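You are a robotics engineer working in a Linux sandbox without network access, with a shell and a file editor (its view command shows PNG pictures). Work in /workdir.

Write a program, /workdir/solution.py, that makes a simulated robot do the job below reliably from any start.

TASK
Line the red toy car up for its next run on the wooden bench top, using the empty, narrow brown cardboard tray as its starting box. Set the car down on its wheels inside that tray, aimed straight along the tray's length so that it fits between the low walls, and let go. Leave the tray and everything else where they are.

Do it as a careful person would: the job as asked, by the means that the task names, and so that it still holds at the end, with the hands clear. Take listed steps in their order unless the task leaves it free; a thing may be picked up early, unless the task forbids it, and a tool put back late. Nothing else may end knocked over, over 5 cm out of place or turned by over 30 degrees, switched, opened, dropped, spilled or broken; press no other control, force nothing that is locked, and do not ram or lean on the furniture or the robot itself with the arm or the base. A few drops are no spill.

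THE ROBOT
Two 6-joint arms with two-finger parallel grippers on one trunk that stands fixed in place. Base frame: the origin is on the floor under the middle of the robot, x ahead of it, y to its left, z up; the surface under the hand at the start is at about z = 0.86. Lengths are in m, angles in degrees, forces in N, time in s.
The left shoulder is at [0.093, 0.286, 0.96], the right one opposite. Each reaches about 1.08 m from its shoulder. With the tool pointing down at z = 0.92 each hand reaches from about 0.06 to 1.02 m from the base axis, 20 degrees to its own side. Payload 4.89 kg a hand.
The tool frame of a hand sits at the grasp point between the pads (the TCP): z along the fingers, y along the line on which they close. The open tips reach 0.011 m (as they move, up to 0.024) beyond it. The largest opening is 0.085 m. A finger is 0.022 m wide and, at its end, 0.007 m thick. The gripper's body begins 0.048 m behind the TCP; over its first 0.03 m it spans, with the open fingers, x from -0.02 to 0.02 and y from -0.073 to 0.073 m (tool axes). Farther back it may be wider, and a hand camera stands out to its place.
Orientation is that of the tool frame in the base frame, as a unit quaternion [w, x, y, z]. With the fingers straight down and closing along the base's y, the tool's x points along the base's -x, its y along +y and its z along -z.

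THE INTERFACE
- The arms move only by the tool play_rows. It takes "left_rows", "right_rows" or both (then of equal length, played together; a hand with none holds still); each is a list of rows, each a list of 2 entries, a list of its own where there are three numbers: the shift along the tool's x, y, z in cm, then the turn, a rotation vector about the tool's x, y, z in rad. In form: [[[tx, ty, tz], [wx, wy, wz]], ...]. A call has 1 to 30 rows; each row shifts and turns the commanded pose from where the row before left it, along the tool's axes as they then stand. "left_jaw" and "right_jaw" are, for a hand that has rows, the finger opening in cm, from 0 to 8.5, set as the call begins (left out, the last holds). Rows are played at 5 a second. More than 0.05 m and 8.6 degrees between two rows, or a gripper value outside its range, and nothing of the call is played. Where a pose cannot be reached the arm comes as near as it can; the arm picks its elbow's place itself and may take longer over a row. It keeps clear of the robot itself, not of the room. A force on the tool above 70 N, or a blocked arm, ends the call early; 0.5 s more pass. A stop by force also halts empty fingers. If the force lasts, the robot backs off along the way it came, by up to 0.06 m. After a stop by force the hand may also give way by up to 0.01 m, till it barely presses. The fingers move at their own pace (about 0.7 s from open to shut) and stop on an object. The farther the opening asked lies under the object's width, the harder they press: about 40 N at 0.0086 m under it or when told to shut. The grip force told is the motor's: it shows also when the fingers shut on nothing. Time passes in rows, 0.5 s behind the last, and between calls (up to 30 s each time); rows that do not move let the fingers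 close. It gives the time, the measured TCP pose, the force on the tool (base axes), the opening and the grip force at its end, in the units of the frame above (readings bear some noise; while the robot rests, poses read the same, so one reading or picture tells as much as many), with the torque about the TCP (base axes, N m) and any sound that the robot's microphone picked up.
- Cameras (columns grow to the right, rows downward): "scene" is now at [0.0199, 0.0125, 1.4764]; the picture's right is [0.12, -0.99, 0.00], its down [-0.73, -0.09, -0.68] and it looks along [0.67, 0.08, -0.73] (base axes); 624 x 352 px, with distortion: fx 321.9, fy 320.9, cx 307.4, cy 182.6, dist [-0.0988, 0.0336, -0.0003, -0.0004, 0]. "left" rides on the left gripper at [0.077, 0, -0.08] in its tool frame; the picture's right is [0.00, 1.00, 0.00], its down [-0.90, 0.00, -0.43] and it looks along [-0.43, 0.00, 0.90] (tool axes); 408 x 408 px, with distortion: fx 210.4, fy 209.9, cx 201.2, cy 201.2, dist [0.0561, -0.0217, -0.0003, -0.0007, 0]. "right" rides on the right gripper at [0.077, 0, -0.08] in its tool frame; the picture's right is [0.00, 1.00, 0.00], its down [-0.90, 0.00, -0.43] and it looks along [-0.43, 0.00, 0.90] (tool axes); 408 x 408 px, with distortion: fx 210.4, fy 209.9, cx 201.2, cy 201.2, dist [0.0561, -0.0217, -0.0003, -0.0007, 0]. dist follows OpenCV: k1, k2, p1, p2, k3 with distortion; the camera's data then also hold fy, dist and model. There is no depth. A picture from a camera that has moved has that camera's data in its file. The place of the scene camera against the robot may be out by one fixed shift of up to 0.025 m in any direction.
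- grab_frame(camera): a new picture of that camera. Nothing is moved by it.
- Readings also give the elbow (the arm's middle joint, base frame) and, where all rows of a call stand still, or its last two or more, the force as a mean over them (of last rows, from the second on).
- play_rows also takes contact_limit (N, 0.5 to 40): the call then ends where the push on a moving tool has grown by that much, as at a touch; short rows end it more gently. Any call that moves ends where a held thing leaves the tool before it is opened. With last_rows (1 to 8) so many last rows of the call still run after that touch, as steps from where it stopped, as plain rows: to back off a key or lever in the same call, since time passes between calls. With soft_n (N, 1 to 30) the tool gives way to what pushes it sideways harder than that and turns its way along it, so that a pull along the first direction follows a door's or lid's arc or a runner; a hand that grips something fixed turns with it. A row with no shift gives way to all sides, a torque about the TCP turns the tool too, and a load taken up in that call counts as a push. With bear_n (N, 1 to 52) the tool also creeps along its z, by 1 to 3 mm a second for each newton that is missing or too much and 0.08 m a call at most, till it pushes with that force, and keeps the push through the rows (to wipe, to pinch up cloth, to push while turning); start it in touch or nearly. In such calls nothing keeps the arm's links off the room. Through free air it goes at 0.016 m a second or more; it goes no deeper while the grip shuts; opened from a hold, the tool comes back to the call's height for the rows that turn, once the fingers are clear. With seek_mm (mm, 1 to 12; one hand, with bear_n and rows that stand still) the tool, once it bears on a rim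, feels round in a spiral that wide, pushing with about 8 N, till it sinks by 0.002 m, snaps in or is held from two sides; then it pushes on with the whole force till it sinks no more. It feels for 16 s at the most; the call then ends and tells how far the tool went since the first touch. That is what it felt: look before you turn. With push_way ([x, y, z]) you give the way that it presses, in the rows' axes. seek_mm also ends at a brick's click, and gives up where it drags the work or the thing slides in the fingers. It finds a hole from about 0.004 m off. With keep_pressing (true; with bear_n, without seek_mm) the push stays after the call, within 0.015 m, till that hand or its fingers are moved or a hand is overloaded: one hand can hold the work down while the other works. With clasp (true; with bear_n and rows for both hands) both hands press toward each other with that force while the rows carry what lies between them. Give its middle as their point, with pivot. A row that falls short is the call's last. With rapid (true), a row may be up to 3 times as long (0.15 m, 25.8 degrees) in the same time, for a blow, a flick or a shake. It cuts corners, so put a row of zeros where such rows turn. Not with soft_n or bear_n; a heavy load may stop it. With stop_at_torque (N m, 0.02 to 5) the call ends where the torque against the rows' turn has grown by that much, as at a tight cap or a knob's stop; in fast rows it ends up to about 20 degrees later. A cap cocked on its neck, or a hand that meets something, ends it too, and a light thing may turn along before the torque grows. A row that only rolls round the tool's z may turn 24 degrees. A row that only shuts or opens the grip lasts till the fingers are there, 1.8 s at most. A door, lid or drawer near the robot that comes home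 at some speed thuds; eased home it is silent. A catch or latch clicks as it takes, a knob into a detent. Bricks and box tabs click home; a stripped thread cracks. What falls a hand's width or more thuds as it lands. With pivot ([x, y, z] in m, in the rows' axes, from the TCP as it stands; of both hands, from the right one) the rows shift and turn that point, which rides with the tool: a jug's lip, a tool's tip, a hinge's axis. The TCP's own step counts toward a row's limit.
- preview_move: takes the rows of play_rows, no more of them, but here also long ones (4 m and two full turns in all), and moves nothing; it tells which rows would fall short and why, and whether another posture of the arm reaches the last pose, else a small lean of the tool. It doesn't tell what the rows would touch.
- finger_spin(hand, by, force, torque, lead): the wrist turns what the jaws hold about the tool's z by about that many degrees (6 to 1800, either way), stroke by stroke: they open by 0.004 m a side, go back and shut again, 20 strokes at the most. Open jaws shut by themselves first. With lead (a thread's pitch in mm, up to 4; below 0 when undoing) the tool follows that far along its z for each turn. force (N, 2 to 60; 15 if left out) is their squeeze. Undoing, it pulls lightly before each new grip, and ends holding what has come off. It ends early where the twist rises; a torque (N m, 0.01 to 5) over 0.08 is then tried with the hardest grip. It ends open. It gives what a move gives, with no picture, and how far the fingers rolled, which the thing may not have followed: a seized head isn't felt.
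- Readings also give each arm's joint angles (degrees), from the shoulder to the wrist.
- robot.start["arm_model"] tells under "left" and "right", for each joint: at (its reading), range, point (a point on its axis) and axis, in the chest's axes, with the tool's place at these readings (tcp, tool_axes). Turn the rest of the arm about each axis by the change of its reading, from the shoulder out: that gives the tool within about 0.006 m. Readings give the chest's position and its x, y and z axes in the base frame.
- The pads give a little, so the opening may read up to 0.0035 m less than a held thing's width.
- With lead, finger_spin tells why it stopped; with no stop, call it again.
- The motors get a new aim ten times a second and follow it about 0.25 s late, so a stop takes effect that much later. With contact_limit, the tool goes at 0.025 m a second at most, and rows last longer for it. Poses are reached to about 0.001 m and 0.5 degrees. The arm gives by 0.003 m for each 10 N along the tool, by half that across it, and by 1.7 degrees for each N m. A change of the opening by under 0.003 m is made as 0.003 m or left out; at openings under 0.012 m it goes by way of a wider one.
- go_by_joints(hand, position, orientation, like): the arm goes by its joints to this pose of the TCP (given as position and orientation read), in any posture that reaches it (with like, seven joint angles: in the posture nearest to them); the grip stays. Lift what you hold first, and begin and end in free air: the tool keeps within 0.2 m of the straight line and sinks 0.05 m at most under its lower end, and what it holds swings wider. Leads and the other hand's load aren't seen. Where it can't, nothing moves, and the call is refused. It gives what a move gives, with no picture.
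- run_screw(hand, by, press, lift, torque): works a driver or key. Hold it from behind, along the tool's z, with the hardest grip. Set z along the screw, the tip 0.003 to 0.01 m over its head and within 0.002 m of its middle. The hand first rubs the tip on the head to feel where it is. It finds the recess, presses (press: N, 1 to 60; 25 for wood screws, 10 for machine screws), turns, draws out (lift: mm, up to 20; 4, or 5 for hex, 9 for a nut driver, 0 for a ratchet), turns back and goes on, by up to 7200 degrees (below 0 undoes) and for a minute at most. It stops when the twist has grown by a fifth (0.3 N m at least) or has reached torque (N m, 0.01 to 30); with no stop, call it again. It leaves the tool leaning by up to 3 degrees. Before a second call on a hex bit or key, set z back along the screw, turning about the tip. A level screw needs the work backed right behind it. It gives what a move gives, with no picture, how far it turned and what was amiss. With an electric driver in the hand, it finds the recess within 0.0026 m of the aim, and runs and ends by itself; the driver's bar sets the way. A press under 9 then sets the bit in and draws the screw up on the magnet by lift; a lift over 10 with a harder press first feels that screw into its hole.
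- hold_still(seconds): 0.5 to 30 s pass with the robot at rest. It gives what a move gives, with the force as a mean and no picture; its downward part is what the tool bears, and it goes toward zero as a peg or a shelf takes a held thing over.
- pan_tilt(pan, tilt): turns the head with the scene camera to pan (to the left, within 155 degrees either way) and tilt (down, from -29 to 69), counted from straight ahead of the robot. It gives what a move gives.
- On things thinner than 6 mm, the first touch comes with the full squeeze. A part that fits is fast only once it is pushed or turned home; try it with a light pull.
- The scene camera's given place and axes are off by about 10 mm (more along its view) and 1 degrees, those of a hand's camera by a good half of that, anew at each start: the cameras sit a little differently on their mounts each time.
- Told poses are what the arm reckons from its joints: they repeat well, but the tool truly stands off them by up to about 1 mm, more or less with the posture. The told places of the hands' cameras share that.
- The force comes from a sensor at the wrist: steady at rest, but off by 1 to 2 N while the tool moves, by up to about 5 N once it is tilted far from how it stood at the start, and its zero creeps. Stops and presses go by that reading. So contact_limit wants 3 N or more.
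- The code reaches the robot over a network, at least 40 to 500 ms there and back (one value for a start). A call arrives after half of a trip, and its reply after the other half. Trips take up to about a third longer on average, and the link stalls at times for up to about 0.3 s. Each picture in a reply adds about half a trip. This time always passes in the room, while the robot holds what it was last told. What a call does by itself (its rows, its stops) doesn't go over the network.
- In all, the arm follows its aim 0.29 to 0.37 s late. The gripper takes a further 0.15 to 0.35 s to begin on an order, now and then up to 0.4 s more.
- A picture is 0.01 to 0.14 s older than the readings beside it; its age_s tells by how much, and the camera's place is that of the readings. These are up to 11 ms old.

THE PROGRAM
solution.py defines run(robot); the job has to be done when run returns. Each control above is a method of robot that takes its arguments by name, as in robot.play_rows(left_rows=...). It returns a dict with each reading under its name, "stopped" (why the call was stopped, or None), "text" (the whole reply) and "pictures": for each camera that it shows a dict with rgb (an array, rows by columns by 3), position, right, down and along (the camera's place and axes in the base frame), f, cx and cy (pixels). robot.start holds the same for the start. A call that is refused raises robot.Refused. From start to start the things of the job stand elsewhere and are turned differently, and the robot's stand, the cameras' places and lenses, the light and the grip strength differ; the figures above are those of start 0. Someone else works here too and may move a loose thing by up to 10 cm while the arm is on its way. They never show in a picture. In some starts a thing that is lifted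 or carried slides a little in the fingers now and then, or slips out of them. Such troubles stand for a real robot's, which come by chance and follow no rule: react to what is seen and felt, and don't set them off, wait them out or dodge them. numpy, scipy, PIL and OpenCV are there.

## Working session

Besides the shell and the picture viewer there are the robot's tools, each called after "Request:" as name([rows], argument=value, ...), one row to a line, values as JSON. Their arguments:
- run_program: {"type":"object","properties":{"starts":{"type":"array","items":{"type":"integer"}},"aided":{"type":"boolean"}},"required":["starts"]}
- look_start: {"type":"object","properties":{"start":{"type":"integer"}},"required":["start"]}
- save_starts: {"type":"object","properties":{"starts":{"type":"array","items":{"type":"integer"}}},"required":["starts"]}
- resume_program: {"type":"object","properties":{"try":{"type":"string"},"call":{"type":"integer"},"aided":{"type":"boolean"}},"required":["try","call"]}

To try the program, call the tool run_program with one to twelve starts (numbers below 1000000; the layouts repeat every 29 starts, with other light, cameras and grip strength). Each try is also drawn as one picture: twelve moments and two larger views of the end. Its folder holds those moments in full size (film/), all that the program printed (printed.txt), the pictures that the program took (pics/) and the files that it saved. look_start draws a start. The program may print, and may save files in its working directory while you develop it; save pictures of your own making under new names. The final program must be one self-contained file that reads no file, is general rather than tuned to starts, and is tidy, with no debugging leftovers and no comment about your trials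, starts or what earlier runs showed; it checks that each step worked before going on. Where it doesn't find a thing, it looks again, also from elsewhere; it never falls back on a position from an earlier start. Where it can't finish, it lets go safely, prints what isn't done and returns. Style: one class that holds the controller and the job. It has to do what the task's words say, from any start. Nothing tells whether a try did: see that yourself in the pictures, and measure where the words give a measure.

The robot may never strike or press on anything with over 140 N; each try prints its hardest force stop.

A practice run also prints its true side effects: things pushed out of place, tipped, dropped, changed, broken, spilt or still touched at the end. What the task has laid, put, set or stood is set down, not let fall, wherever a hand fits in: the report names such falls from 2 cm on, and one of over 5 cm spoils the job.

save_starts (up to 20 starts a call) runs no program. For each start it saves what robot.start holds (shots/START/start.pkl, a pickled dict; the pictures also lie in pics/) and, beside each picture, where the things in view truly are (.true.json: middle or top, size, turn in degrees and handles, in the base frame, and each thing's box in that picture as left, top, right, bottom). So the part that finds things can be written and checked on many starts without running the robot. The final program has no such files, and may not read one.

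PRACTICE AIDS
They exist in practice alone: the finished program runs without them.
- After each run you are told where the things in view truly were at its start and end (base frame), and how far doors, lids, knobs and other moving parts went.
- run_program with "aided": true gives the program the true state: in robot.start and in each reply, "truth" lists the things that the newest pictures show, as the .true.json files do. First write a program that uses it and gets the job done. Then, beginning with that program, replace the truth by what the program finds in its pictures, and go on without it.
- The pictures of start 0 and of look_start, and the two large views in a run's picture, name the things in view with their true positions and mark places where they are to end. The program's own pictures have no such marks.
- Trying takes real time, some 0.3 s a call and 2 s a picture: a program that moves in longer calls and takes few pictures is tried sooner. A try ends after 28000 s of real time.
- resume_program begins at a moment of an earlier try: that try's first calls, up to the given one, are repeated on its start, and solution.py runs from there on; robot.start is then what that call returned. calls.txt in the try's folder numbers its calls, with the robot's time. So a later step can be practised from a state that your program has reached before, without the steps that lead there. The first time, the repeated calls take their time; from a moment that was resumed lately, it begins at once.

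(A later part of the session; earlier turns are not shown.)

View /tmp/map.png

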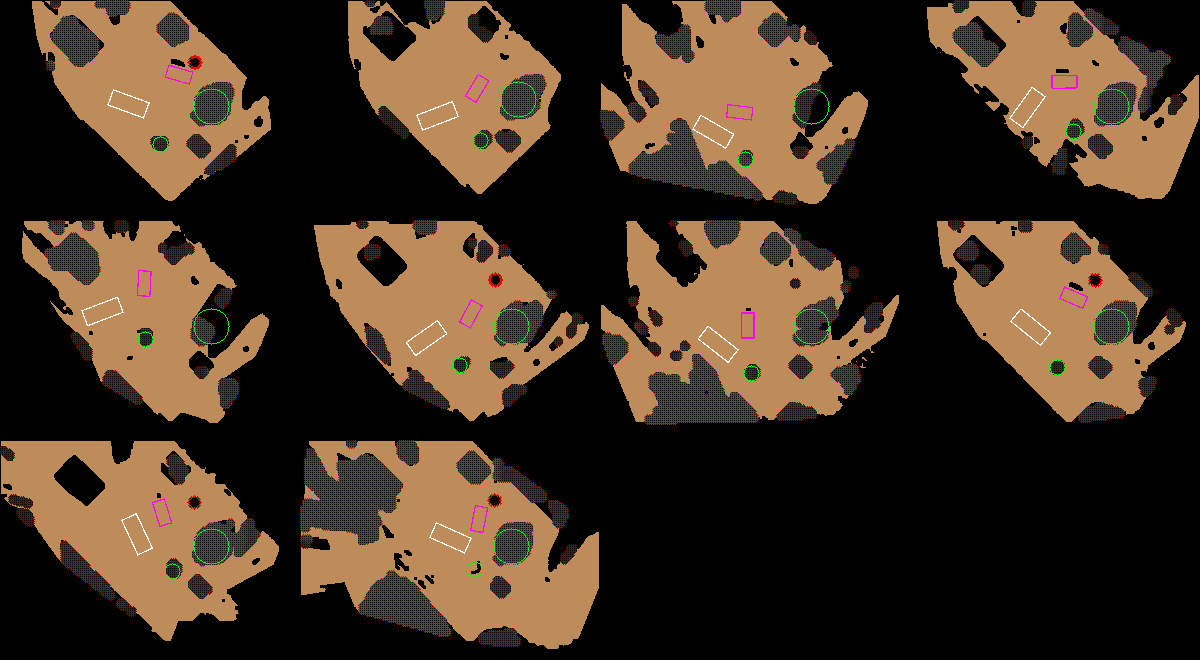

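```bash
cd /workdir/dev && ls && wc -l part_*.py && cat part_head.py part_helpers.py part_job.py
```

```text
aided.py
build.py
common.py
ed.py
feas.py
part_head.py
part_helpers.py
part_job.py
part_move.py
part_see.py
prof.py
rect.py
summ.py
t_check.py
t_coarse.py
t_fing.py
t_map.py
t_obs.py
t_plan.py
t_prof.py
t_see.py
t_shape.py
trace.py
x_drop.py
   62 part_head.py
   32 part_helpers.py
  324 part_job.py
  201 part_move.py
  377 part_see.py
  996 total
"""Set the red toy car down on its wheels, lengthwise, in the cardboard tray.

Lengths are in m and angles in degrees, in the base frame unless said otherwise.
A hand pose is (x, y, z, heading, lean, roll): the fingers point down, close across the
heading, lean toward it and roll about it. A tray pose is (x, y, yaw). The car's frame has its origin in
the middle of the car, x toward its nose and z toward its roof.
"""
import itertools
from types import SimpleNamespace

import cv2
import numpy as np
from scipy import ndimage
from scipy.optimize import least_squares, minimize
from scipy.spatial import cKDTree
from scipy.spatial.transform import Rotation

UP = np.array([0.0, 0.0, 1.0])
BENCH_Z = 0.86

# The car: a side profile (x, z) drawn out across the body's width, on four wheels.
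CAR_PROFILE = np.array([(-58.5, -16), (-61.5, -13), (-61.5, 1), (-57, 4), (-47, 7), (-33, 27.5),
                        (-28, 30), (13, 30), (17, 28), (28, 7), (54, 1), (59.5, -2.5),
                        (62, -11), (58, -16.5)]) / 1000
CAR_HALF_BODY = 0.0195
CAR_HALF = np.array([0.0625, 0.031, 0.031])
WHEEL_X, WHEEL_Z, WHEEL_RADIUS = 0.0365, -0.0145, 0.0165
WHEELS = np.array([[(x + WHEEL_RADIUS * np.cos(a), side * y, WHEEL_Z + WHEEL_RADIUS * np.sin(a))
                    for a in np.radians(range(0, 360, 15)) for y in (CAR_HALF_BODY, CAR_HALF[1])]
                   for x in (-WHEEL_X, WHEEL_X) for side in (-1, 1)])

TRAY_HALF = np.array([0.095, 0.040])
TRAY_WALL, TRAY_FLOOR, TRAY_HEIGHT = 0.004, 0.004, 0.022
BOTTLE_RADIUS, BOTTLE_HEIGHT = 0.03, 0.162

# The outline of an open fingertip, in mm in the tool's frame: ends, outward way, samples.
FINGERTIP_EDGES = [((9.6, 43.6, 10), (9.6, 49, 10), (0.6, 0, 0.8), 7),
                   ((7.6, 42.6, 10), (-7.6, 42.6, 10), (0, -1, 0), 8),
                   ((-9.6, 42.6, 7), (-9.6, 42.6, -15), (-0.7, -0.7, 0), 8),
                   ((9.6, 50, 8), (9.6, 50, -1), (0.5, 0.8, 0), 5)]

# The map of the bench: square cells in front of the robot.
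CELL = 0.005
MAP = np.moveaxis(np.mgrid[0.25:1.35:CELL, -0.7:0.8:CELL], 0, -1)

# The arms. The wrist's middle lies HAND_LENGTH behind the TCP, beside the arm's plane.
SIDE = {"left": 1, "right": -1}
UPPER_ARM, FOREARM, ARM_REACH = 0.425, 0.392, 0.811
HAND_LENGTH, WRIST_LINK, WRIST_OFFSET, WRIST_SPIN = 0.242, 0.100, 0.134, 166
LINK_RADIUS = 0.055
CAMERA_PLACE = np.array([0.077, 0.0, -0.080])
FINGER_REACH = 0.021  # of the tips beyond the TCP, when they hold the car
# Balls (x, y, z, radius) that enclose a hand, in the tool's frame.
HAND_BALLS = np.array([(0, 0.048, 0, 0.016), (0, -0.048, 0, 0.016), (0, 0.052, -0.05, 0.025),
                       (0, -0.052, -0.05, 0.025), (0.077, 0, -0.088, 0.028), (0, 0, -0.10, 0.045),
                       (0, 0, -0.17, 0.045), (0, 0, -HAND_LENGTH, 0.065)])

CARRY_HEIGHT = 0.046  # of the wheels over the bench: clear of the rim, yet no long way down
WHEELS_DOWN = (TRAY_FLOOR + TRAY_HEIGHT) / 2  # lower wheels are on the floor, not on the rim
LOOSE_GRIP = 0.032  # depth of the car's middle under the TCP at which only its roof is held
GOOD_FIT = 45  # cost of an outline fit up to which no other pose of the car is tried
ATTEMPTS = 8

def wrap(angle, period=360):
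    return (angle + period / 2) % period - period / 2


def turned(order, *angles):
    """Rotation matrices from Euler angles, which may be arrays."""
    angles = np.stack(np.broadcast_arrays(*angles), axis=-1)
    return Rotation.from_euler(order, angles, degrees=True).as_matrix()


def level_axes(yaw):
    return turned("ZY", yaw, 0.0)


def tool_axes(pose):
    return turned("ZXY", pose[..., 3], pose[..., 5], -pose[..., 4]) * [-1, 1, -1]


def yaw_of(axes):
    return float(np.degrees(np.arctan2(axes[1, 0], axes[0, 0])))


def outside_box(points, middle, yaw, half):
    """How far points (x, y) lie outside a rectangle; below zero inside it."""
    return (np.abs((points - middle) @ level_axes(yaw)[:2, :2]) - half).max(axis=-1)


def backed_off(poses, distance):
    """Hand poses drawn back along the fingers."""
    return poses - distance * tool_axes(poses)[..., 2] @ np.eye(3, 6)

class CarParker:
    """Finds the car and the tray, puts the one into the other, and checks the result."""

    def __init__(self, robot):
        self.robot, self.state = robot, robot.start
        chest = np.array(self.state["chest position"])
        self.arm_bases = {hand: chest + robot.start["arm_model"][hand]["point"][0] for hand in SIDE}
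        self.profile = self.profile_distances()
        self.mounts = {camera: np.zeros(4) for camera in (*SIDE, "scene")}
        self.shots, self.failed_grips = [], []
        self.hand = "left"
        self.clear_rim = 0.35  # how clear a rim must be; less is asked after each miss
        self.car = self.tray = self.held = self.picked_at = self.obstacles = self.bare = None
        for hand in SIDE:
            self.develop(hand, robot.start["pictures"][hand])

    # ----------------------------------------------------------------- the job

    def run(self):
        for _ in range(ATTEMPTS):
            if self.succeeds(self.attempt):
                print("Done: the car stands on its wheels in the tray, along its length.")
                return
            self.make_safe()
        print("Not done: the car is not lined up in the tray.")

    def succeeds(self, step):
        """Run a step. One that does not work raises RuntimeError."""
        try:
            step()
            return True
        except (RuntimeError, self.robot.Refused) as trouble:
            print(f"Setback: {trouble}")
            return False

    def attempt(self):
        """One go at the whole job, from wherever things now stand."""
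        overview = self.find_car()
        self.find_tray(overview)
        if self.picked_at is not None and self.is_parked():
            return
        plan = self.approach_car()
        self.pick_up(plan.grip)
        self.put_in_tray(plan.heading)
        self.let_go()
        self.view(self.tray.pose, 0.27)
        if not self.is_parked():
            raise RuntimeError("the car is not seen standing straight in the tray")

    def make_safe(self):
        """Empty the hand, setting the car down first if it is still held."""
        for step in (self.carry_aside, self.touch_down):
            if self.held is not None and self.grips_something():
                self.succeeds(step)
        if self.gap() < 0.08 or self.pose(self.hand)[2] < BENCH_Z + 0.1:
            self.succeeds(self.let_go)

    def use(self, hand):
        if hand != self.hand:
            self.park(self.hand)
        self.hand = hand

    def view(self, pose, distance):
        """Take a picture of a place (x, y, yaw) with the working hand."""
        self.move(self.hand, self.view_pose(self.hand, pose[:2], pose[2], distance))
        return self.look(self.hand)

    def search_views(self):
        """Pictures of the bench: from the head, then from each hand in turn."""
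        for hand in sorted(SIDE, key=lambda hand: hand != self.hand):
            self.park(hand)
        for pan, tilt in ((5, 38), (25, 42), (-20, 42)):
            self.state = self.robot.pan_tilt(pan=pan, tilt=tilt)
            yield self.look("scene")
        for hand, y in (("left", 0.35), ("left", 0.1), ("right", -0.1)):
            self.use(hand)
            self.move(hand, np.array([0.68, y, 1.17, 0, 5, 0]))
            yield self.look(hand)

    def find_car(self):
        """Spot the car, then look down on it and its neighbours from high above."""
        for shot in self.search_views():
            self.car = shot.car = self.spot_car(shot)
            if self.car is not None:
                self.use("left" if self.car.middle[1] > -0.02 else "right")
                self.sight_car(self.view(np.r_[self.car.middle[:2], 0], 0.38))
                return shot
        raise RuntimeError("the car is not to be seen")

    def tray_guesses(self, overview):
        """Rough poses of the tray: where it last was, then what the pictures suggest."""
        if self.tray is not None:
            yield self.tray.pose
        for shot in itertools.chain([overview], self.search_views()):
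            for _, pose in self.spot_trays(shot)[:2]:
                yield pose

    def find_tray(self, overview):
        """Measure the tray from above, with the hand that is likely to do the job."""
        for guess in itertools.islice(self.tray_guesses(overview), 8):
            for _ in range(3):
                self.tray = SimpleNamespace(pose=guess, doubt=0.1)
                self.map_obstacles()
                plan = self.plan_grip(self.hand if self.picked_at is not None else None)
                self.use(plan.hand if plan else "left")
                shot = self.view(np.r_[guess[:2], plan.heading if plan else guess[2]], 0.24)
                shot.car = self.spot_car(shot, self.car.middle)
                tray = self.fit_tray(shot, guess, 0.12, 60)
                if tray.clear < self.clear_rim:
                    break
                if (tray.seen > 0.6 and np.linalg.norm(tray.pose[:2] - guess[:2]) < 0.05
                        and abs(tray.pose[2] - guess[2]) < 20):
                    self.tray = tray
                    return
                guess = tray.pose
        self.tray = None
        self.clear_rim *= 0.75
        raise RuntimeError("the tray is not to be seen")

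    def is_parked(self):
        """Whether the latest picture shows all four wheels down between the tray's walls."""
        shot = self.shots[-1]
        car = shot.car = self.spot_car(shot, np.r_[self.tray.pose[:2], BENCH_Z])
        if car is None:
            return False
        tray = self.fit_tray(shot, self.tray.pose, 0.03, 9)
        corners = np.vstack([*WHEELS, np.insert(CAR_PROFILE, 1, 0, axis=1)])
        overhang = outside_box((car.middle + corners @ car.axes.T)[:, :2],
                               tray.pose[:2], tray.pose[2], TRAY_HALF - TRAY_WALL).max()
        return (tray.clear > self.clear_rim and overhang < 0.003 and car.axes[2, 2] > 0.985
                and abs(wrap(yaw_of(car.axes) - tray.pose[2], 180)) < 5
                and self.wheel_height(car) < WHEELS_DOWN)

    def sight_car(self, shot):
        """Find the car again in a hand's picture. Returns how far off it was thought."""
        before, shot.car = self.car, self.spot_car(shot, self.car.middle)
        if shot.car is None:
            raise RuntimeError("the car is no longer where it was")
        self.car = shot.car
        turn = abs(wrap(yaw_of(self.car.axes) - yaw_of(before.axes), 180))
        return np.linalg.norm(self.car.middle - before.middle) + 0.06 * np.radians(turn)

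    def approach_car(self):
        """Close in on the car, looking and planning anew until it stands just before the fingers."""
        distance = 0.15
        for _ in range(8):
            self.map_obstacles()
            plan = self.plan_grip(self.hand)
            if plan is None:
                raise RuntimeError("the car is out of reach")
            if plan.hand != self.hand or abs(wrap(plan.grip[3] - self.pose(self.hand)[3])) > 45:
                distance = 0.15
            self.use(plan.hand)
            if distance == 0.15 and self.pose(self.hand)[2] < BENCH_Z + 0.12:
                self.move(self.hand, backed_off(self.pose(self.hand), 0.08))
            self.move(self.hand, backed_off(plan.grip, distance))
            error = self.sight_car(self.look(self.hand))
            if self.car.axes[2, 2] < 0.75:
                raise RuntimeError("the car has fallen over")
            if distance == 0.07 and error < 0.012:
                skew = wrap(plan.grip[3] - yaw_of(self.car.axes), 180)
                heading = plan.grip[3] - (skew if abs(skew) < 5 else 0)
                plan.grip = self.grip_poses(self.car.middle, heading, *plan.grip[4:])
                return plan
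            distance = 0.07 if error < 0.06 else 0.15
        raise RuntimeError("the car does not stay in one place")

    def pick_up(self, grip):
        hand = self.hand
        self.move(hand, backed_off(grip, 0.055))
        if not self.move(hand, grip, step=0.005, contact_limit=8):
            self.failed_grips.append(backed_off(grip, HAND_LENGTH))
            raise RuntimeError("the fingers met something on the way to the car")
        shot = self.look(hand)
        seen = self.refit_car(shot, self.car, [0.01, 0.01, 0.004, 3, 3, 8])
        if seen is None or np.linalg.norm((seen.middle - self.car.middle)[:2]) > 0.012:
            raise RuntimeError("the car is not between the fingers")
        shot.car = seen
        self.set_jaws(0.0)
        if self.picked_at is None or self.tray_distance(self.car) > 0.03:
            self.picked_at = self.car.middle[:2]
        if not -0.006 < self.gap() - 2 * CAR_HALF_BODY < 0.012:
            self.failed_grips.append(backed_off(grip, HAND_LENGTH))
            raise RuntimeError("the fingers did not close on the car's sides")
        self.held = SimpleNamespace(lean=grip[4])
        self.note_hold(seen)
        self.move(hand, grip + np.r_[CARRY_HEIGHT * UP, 0, 0, 0], step=0.012)
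        self.check_grip()

    def refit_car(self, shot, guess, slack):
        """The car near where it is expected, or None if it is not there."""
        expected = self.car_mask(shot, guess)
        blobs = [blob for blob in self.red_blobs(shot) if (blob & expected).any()]
        if not blobs:
            return None
        car = self.fit_car(shot, np.any(blobs, axis=0), guess, slack)
        return car if car.overlap > 0.55 else None

    def note_hold(self, car):
        """Note how the car sits in the fingers, which centre it and square it to their faces."""
        position, axes = self.tool_frame(self.hand)
        nose = car.axes[:, 0] @ axes * [1, 0, 1]
        nose /= np.linalg.norm(nose)
        side = np.array([0, np.sign(car.axes[:, 1] @ axes[:, 1]), 0])
        roof = np.cross(nose, side)
        self.held.middle = (car.middle - position) @ axes * [1, 0, 1]
        self.held.axes = np.c_[nose, side, roof]
        level_lean = np.degrees(np.arctan2(-roof[0], -roof[2]))
        if abs(level_lean - self.held.lean) > 7:
            self.held.lean = level_lean

    def check_grip(self):
        """See that the car is still held, and how it now sits between the fingers."""
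        for _ in range(2):
            if not self.grips_something():
                raise RuntimeError("the car slipped out of the fingers")
            shot = self.look(self.hand)
            expected = self.held_car(*self.tool_frame(self.hand))
            shot.car = self.refit_car(shot, expected, [0.01, 0.002, 0.015, 0, 4, 1])
            if shot.car is not None:
                self.car = shot.car
                self.note_hold(shot.car)
                return
            self.state = self.robot.hold_still(seconds=0.5)
        raise RuntimeError("the car does not sit in the fingers as it did")

    def tray_distance(self, car):
        """How far the car's nearest wheel is from the tray, seen from above."""
        wheels = (car.middle + WHEELS @ car.axes.T)[..., :2]
        return outside_box(wheels, self.tray.pose[:2], self.tray.pose[2], TRAY_HALF).min()

    def carry(self, place, heading):
        """Carry the car low to a place, in stretches with a look at the grip after each.

        Over the tray the stretches are short, since a car that has sunk would drag it along.
        """
        hand = self.hand
        for _ in range(30):
            pose, goal = self.pose(hand), self.holding_pose(place, heading, CARRY_HEIGHT)
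            if pose[2] - self.car.middle[2] > LOOSE_GRIP and self.tray_distance(self.car) > 0.01:
                self.touch_down()
                self.let_go()
                raise RuntimeError("the car slid to the fingertips and has to be gripped anew")
            way = self.path(hand, pose, goal, step=0.02, turn=6)
            if np.linalg.norm(way[-1, :3] - pose[:3]) < 0.004 and abs(wrap(way[-1, 3] - pose[3])) < 2:
                return
            if goal[2] - pose[2] > 0.005:
                way = self.path(hand, pose, np.r_[pose[:2], goal[2], pose[3:]], step=0.012)
            cars = [self.held_car(p[:3], tool_axes(p)) for p in (pose, *way)]
            wheels = [car.middle + WHEELS.mean(axis=1) @ car.axes.T for car in cars]
            travel = np.linalg.norm(np.diff(wheels, axis=0)[..., :2], axis=-1).max(axis=1)
            risk = travel * [1.0 if self.tray_distance(car) < 0.008 else 0.3 for car in cars[1:]]
            self.follow(hand, way[:max(np.count_nonzero(np.cumsum(risk) < 0.045), 1)])
            self.check_grip()
        raise RuntimeError("the hand does not get to its goal")

    def tray_has_moved(self, sideways, turn):
        """Whether the latest picture shows the tray off its place by more than is allowed."""
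        shot, pose = self.shots[-1], self.tray.pose
        tray, elsewhere = self.fit_tray(shot, pose, 0.012, 3), self.fit_tray(shot, pose, 0.13, 45)
        if (elsewhere.clear > 0.45 and elsewhere.seen > 0.2
                and elsewhere.merit > 1.3 * tray.merit + 0.02):
            tray = elsewhere
        if tray.clear < 0.8 * self.clear_rim:
            self.tray.doubt = 0.1
            self.clear_rim *= 0.75
            raise RuntimeError("the tray is no longer where it was")
        change = np.abs((tray.pose - pose) @ level_axes(pose[2]))
        moved = (change > [0.016, sideways, turn]).any()
        if moved:
            self.tray = tray
        return moved

    def touch_down(self):
        """Lower the held car until it bears on something."""
        pose = self.pose(self.hand)
        pose[2] = BENCH_Z + 0.03
        self.move(self.hand, pose, step=0.003, contact_limit=5)
        if not self.state["stopped"]:
            raise RuntimeError("the car did not touch down")

    def put_in_tray(self, heading):
        """Bring the car over the tray and lower it until its wheels stand on the tray's floor."""
        hand = self.hand
        self.tray = self.fit_tray(self.tray.shot, self.tray.pose, 0.012, 3)
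        for _ in range(6):
            pose = self.tray.pose
            heading += wrap(pose[2] - heading, 180)
            usable = [h for h in (heading, heading + 180) if self.reachable(
                hand, self.holding_pose(pose, h, CARRY_HEIGHT - 0.01))]
            if not usable:
                raise RuntimeError("the tray is out of reach with this grip")
            heading = usable[0]
            # Unless the camera is low, the car hides the tray from right above it.
            peek = 0.05 * (self.held.lean < 10) * level_axes(heading)[:2, 0]
            self.carry(pose[:2] + peek, heading)
            if self.tray_has_moved(0.003, 2.5):
                continue
            self.carry(pose[:2], heading)
            if self.tray_has_moved(0.008, 5):
                continue
            self.move(hand, self.holding_pose(pose, heading, TRAY_HEIGHT + 0.012), step=0.006)
            self.touch_down()
            self.check_grip()
            if self.wheel_height(self.car) < WHEELS_DOWN and not self.tray_has_moved(0.008, 5):
                return
        raise RuntimeError("the car does not go down between the tray's walls")

    def carry_aside(self):
        """Carry the car over the bare bench, to where the next grip on it is easier."""
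        hand = self.hand
        pose, options = self.pose(hand), []
        for place, room in [*self.free_places(), (self.picked_at, 0.0)]:
            stretch = np.linalg.norm(place - self.arm_bases["left"][:2])
            for turn in range(-90, 91, 30):
                goal = self.holding_pose(place, pose[3] + turn, CARRY_HEIGHT)
                if self.reachable(hand, goal):
                    cost = (np.linalg.norm(place - self.picked_at) + abs(turn) / 900
                            + 3 * max(stretch - 0.85, 0) - 4 * min(room, 0.12)
                            + self.crowding(hand, self.path(hand, pose, goal), True) / 100)
                    options.append((cost, place, goal[3]))
        if not options:
            raise RuntimeError("there is no free place in reach")
        self.carry(*min(options, key=lambda option: option[0])[1:])
```

```bash
cd /workdir/dev && cat part_move.py
```

```text
    # ------------------------------------------------------------------ motion

    def tool_frame(self, hand):
        w, x, y, z = self.state[hand + "_orientation"]
        return np.array(self.state[hand + "_position"]), Rotation.from_quat([x, y, z, w]).as_matrix()

    def pose(self, hand):
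        position, axes = self.tool_frame(hand)
        heading, roll, pitch = Rotation.from_matrix(axes * [-1, 1, -1]).as_euler("ZXY", degrees=True)
        return np.r_[position, heading, -pitch, roll]

    def posture(self, hand, poses):
        """For hand poses: the way the arm points, how far it is overstretched, its wrist's spin."""
        axes = tool_axes(poses)
        fingers = axes[..., 2]
        wrist = poses[..., :3] - HAND_LENGTH * fingers - self.arm_bases[hand]
        radius = np.maximum(np.hypot(wrist[..., 0], wrist[..., 1]), 2 * WRIST_OFFSET)
        bearing = (np.arctan2(wrist[..., 1], wrist[..., 0])
                   + SIDE[hand] * np.arcsin(WRIST_OFFSET / radius))
        way = np.stack([np.cos(bearing), np.sin(bearing), 0 * bearing], axis=-1)
        link = np.cross(fingers, np.cross(UP, way))
        bend = np.linalg.norm(link, axis=-1)
        link /= bend[..., None]
        forearm_end = wrist - WRIST_LINK * link
        return SimpleNamespace(
            bearing=np.degrees(bearing), way=way, bend=bend, forearm_end=forearm_end,
            excess=np.hypot((forearm_end * way).sum(axis=-1), forearm_end[..., 2]) - ARM_REACH,
            spin=np.degrees(np.arccos(np.clip(-(link * axes[..., 0]).sum(axis=-1), -1, 1))))

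    def reachable(self, hand, poses):
        arm = self.posture(hand, poses)
        return (arm.excess < 0) & (arm.spin < WRIST_SPIN) & (arm.bend > 0.6)

    def path(self, hand, start, goal, step=0.04, turn=7.0):
        """Poses along a line, with the wrist turning within its range and drawn into reach."""
        ends = np.array([start, goal], float)
        bearing = self.posture(hand, ends).bearing
        ends[:, 3] = bearing + wrap(ends[:, 3] - bearing).clip(-WRIST_SPIN - 6, WRIST_SPIN + 6)
        change = ends[1] - ends[0]
        count = int(max(np.linalg.norm(change[:3]) / step, np.linalg.norm(change[3:]) / turn)) + 1
        poses = np.linspace(ends[0], ends[1], count + 1)[1:]
        for _ in range(3):
            arm = self.posture(hand, poses)
            poses[:, :3] -= np.maximum(arm.excess - 0.002, 0)[:, None] * arm.way
        return poses

    def follow(self, hand, poses, **options):
        """Move a hand through poses. True if it arrived. Only a touch asked for may stop it."""
        position, axes = self.tool_frame(hand)
        rows = []
        for pose in poses:
            shift = pose[:3] - position
            turn = Rotation.from_matrix(axes.T @ tool_axes(pose)).as_rotvec()
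            parts = int(max(np.linalg.norm(shift) / 0.048, np.linalg.norm(turn) / 0.145)) + 1
            for _ in range(parts):
                rows.append([(shift @ axes * 100 / parts).tolist(), (turn / parts).tolist()])
                axes = axes @ Rotation.from_rotvec(turn / parts).as_matrix()
            position = pose[:3]
        for first in range(0, len(rows), 30):
            self.state = self.robot.play_rows(**{hand + "_rows": rows[first:first + 30]}, **options)
            if self.state["stopped"]:
                if "contact_limit" in options:
                    return False
                raise RuntimeError(self.state["stopped"])
        return np.linalg.norm(self.tool_frame(hand)[0] - position) < 0.006

    def move(self, hand, goal, step=0.04, **options):
        return self.follow(hand, self.path(hand, self.pose(hand), goal, step), **options)

    def set_jaws(self, opening):
        self.state = self.robot.play_rows(**{self.hand + "_rows": [[[0, 0, 0], [0, 0, 0]]],
                                             self.hand + "_jaw": 100 * opening})

    def gap(self):
        return self.state[self.hand + "_finger_gap"]

    def grips_something(self):
        return self.gap() > 0.015 and self.state[self.hand + "_grip_force"] > 5

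    def look(self, camera):
        shot = self.develop(camera, self.robot.grab_frame(camera=camera)["pictures"][camera])
        if shot.jaws_open:
            self.calibrate(shot)
        return shot

    def let_go(self):
        """Open the fingers and draw them back from what lies between them."""
        if self.grips_something():
            self.set_jaws(min(self.gap() + 0.022, 0.085))
        self.held = None
        self.move(self.hand, backed_off(self.pose(self.hand), 0.08), step=0.02)
        self.set_jaws(0.085)

    def park(self, hand):
        """Take a hand up and aside, out of the head's view and the other arm's way."""
        goal = np.array([0.40, 0.45 * SIDE[hand], 1.17, 0, 0, 0])
        pose = self.pose(hand)
        if pose[2] < 1.05:
            self.move(hand, np.r_[pose[:2], 1.09, pose[3:]])
        if np.linalg.norm(pose[:3] - goal[:3]) > 0.01:
            self.move(hand, goal)

    # ---------------------------------------------------------------- planning

    @staticmethod
    def grip_poses(middle, heading, lean, roll=0.0):
        """Hand poses with the fingertips between the axles, higher than the tray's rim."""
        poses = np.stack(np.broadcast_arrays(*middle, heading, lean, roll), axis=-1)
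        poses[..., :3] -= FINGER_REACH * tool_axes(poses)[..., 2]
        poses[..., 2] += np.abs(np.sin(np.radians(poses[..., 4:]))) @ [0.011, 0.025] - 0.006
        return poses

    def link_points(self, hand, poses):
        """Points along the wrist's cross link and the forearm, for each hand pose."""
        arm = self.posture(hand, poses)
        span = np.minimum(arm.excess, 0) + ARM_REACH
        slope = (np.arccos((span ** 2 + FOREARM ** 2 - UPPER_ARM ** 2) / (2 * span * FOREARM))
                 - np.arcsin(arm.forearm_end[:, 2] / span))[:, None]
        to_elbow = np.sin(slope) * UP - np.cos(slope) * arm.way
        outward = SIDE[hand] * WRIST_OFFSET * np.cross(UP, arm.way)
        return np.array([self.arm_bases[hand] + arm.forearm_end + out * outward + back * to_elbow
                         for out, back in ((0, 0), (0.5, 0), (1, 0), (1, 0.08), (1, 0.16))])

    def crowding(self, hand, poses, laden=False):
        """A cost that grows as the arm, or the car in its hand, comes near other things."""
        if self.obstacles is None:
            return 0.0
        balls = poses[:, None, :3] + np.einsum("pij,bj->pbi", tool_axes(poses), HAND_BALLS[:, :3])
        gap = min((self.obstacles.query(balls)[0] - HAND_BALLS[:, 3]).min(),
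                  self.obstacles.query(self.link_points(hand, poses))[0].min() - LINK_RADIUS)
        if laden:
            ends = [poses[:, :3] + end * level_axes(poses[:, 3])[..., 0] - 0.02 * UP
                    for end in (-0.035, 0.035)]
            gap = min(gap, self.obstacles.query(ends)[0].min() - 0.04)
        return 2000 * max(0.02 - gap, 0) + 8000 * max(0.004 - gap, 0)

    def plan_grip(self, favoured=None):
        """Choose the hand and grip that take the car to the tray most easily.

        Far off, the fingers must lean to reach it. They may have to take it at a skew or a roll
        as well, so that it swivels or tilts as they shut. A grip that cannot go on to the tray
        is the last choice, and one like a grip that has failed is shunned.
        """
        turn, lean, skew, roll = (a.ravel() for a in np.meshgrid(
            (0, 180), np.arange(-45, 46, 5), np.arange(-30, 31, 10), np.arange(-20, 21, 5)))
        lift = np.r_[CARRY_HEIGHT * UP, 0, 0, 0]
        grips = self.grip_poses(self.car.middle, yaw_of(self.car.axes) + turn + skew, lean, roll)
        strain = np.abs(lean) + 0.4 * np.maximum(lean, 0) + 2.0 * np.abs(skew) + 2.5 * np.abs(roll)
        for failed in self.failed_grips:
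            apart = np.linalg.norm((backed_off(grips, HAND_LENGTH) - failed)[:, :3], axis=1)
            strain += 80 * np.maximum(1 - apart / 0.08, 0)
        options = []
        for hand in SIDE:
            usable = self.reachable(hand, grips) & self.reachable(hand, grips + lift / 2)
            for flip in (0, 180):
                places = self.grip_poses([*self.tray.pose[:2], BENCH_Z + CAR_HALF[2]],
                                         self.tray.pose[2] + flip, lean) + lift
                direct = self.reachable(hand, places)
                cost = strain + 150 * ~direct - 15 * (hand == favoured)
                options += [(cost[k], hand, grips[k], places[k], direct[k])
                            for k in np.flatnonzero(usable)]
        best = None
        for cost, hand, grip, place, direct in sorted(options, key=lambda option: option[0])[:600]:
            if best is not None and cost >= best.cost:
                break
            cost += self.crowding(hand, np.array([backed_off(grip, d) for d in (0, 0.05, 0.1, 0.15)]))
            if direct:
                way = self.path(hand, grip + lift, place)
                cost += 0.5 * len(way) + self.crowding(hand, np.vstack([way, place - lift]), True)
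            if best is None or cost < best.cost:
                best = SimpleNamespace(cost=cost, hand=hand, grip=grip, heading=place[3])
        return best

    def view_pose(self, hand, place, yaw, distance):
        """A pose from which a hand's camera sees a place on the bench, along a line at yaw."""
        options = []
        for turn, lean in itertools.product((0, 180), range(-40, 41, 10)):
            pose = np.array([place[0], place[1], BENCH_Z + 0.01, yaw + turn, lean, 0])
            pose[:3] -= tool_axes(pose) @ (CAMERA_PLACE + distance * np.array([-0.27, 0, 0.963]))
            pose[2] = max(pose[2], BENCH_Z + distance - 0.10)
            way = self.path(hand, self.pose(hand), pose)
            miss = np.linalg.norm(way[-1, :3] - pose[:3]) + abs(wrap(way[-1, 3] - pose[3])) / 500
            cost = abs(lean + 10) + 25 * (turn > 0) + 1500 * miss + self.crowding(hand, way)
            options.append((cost, way[-1]))
        return min(options, key=lambda option: option[0])[1]

    def held_car(self, position, axes):
        """Where the held car is with the tool at a position and axes."""
        return SimpleNamespace(middle=position + axes @ self.held.middle, axes=axes @ self.held.axes)

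    @staticmethod
    def wheel_height(car):
        return (car.middle + WHEELS @ car.axes.T)[..., 2].min() - BENCH_Z

    def holding_pose(self, place, heading, height):
        """The hand pose that holds the car over a place, its wheels so high over the bench."""
        pose = np.r_[0, 0, 0, heading, self.held.lean, 0]
        car = self.held_car(np.zeros(3), tool_axes(pose))
        pose[:3] = [*(place[:2] - car.middle[:2]), height - self.wheel_height(car)]
        return pose
```

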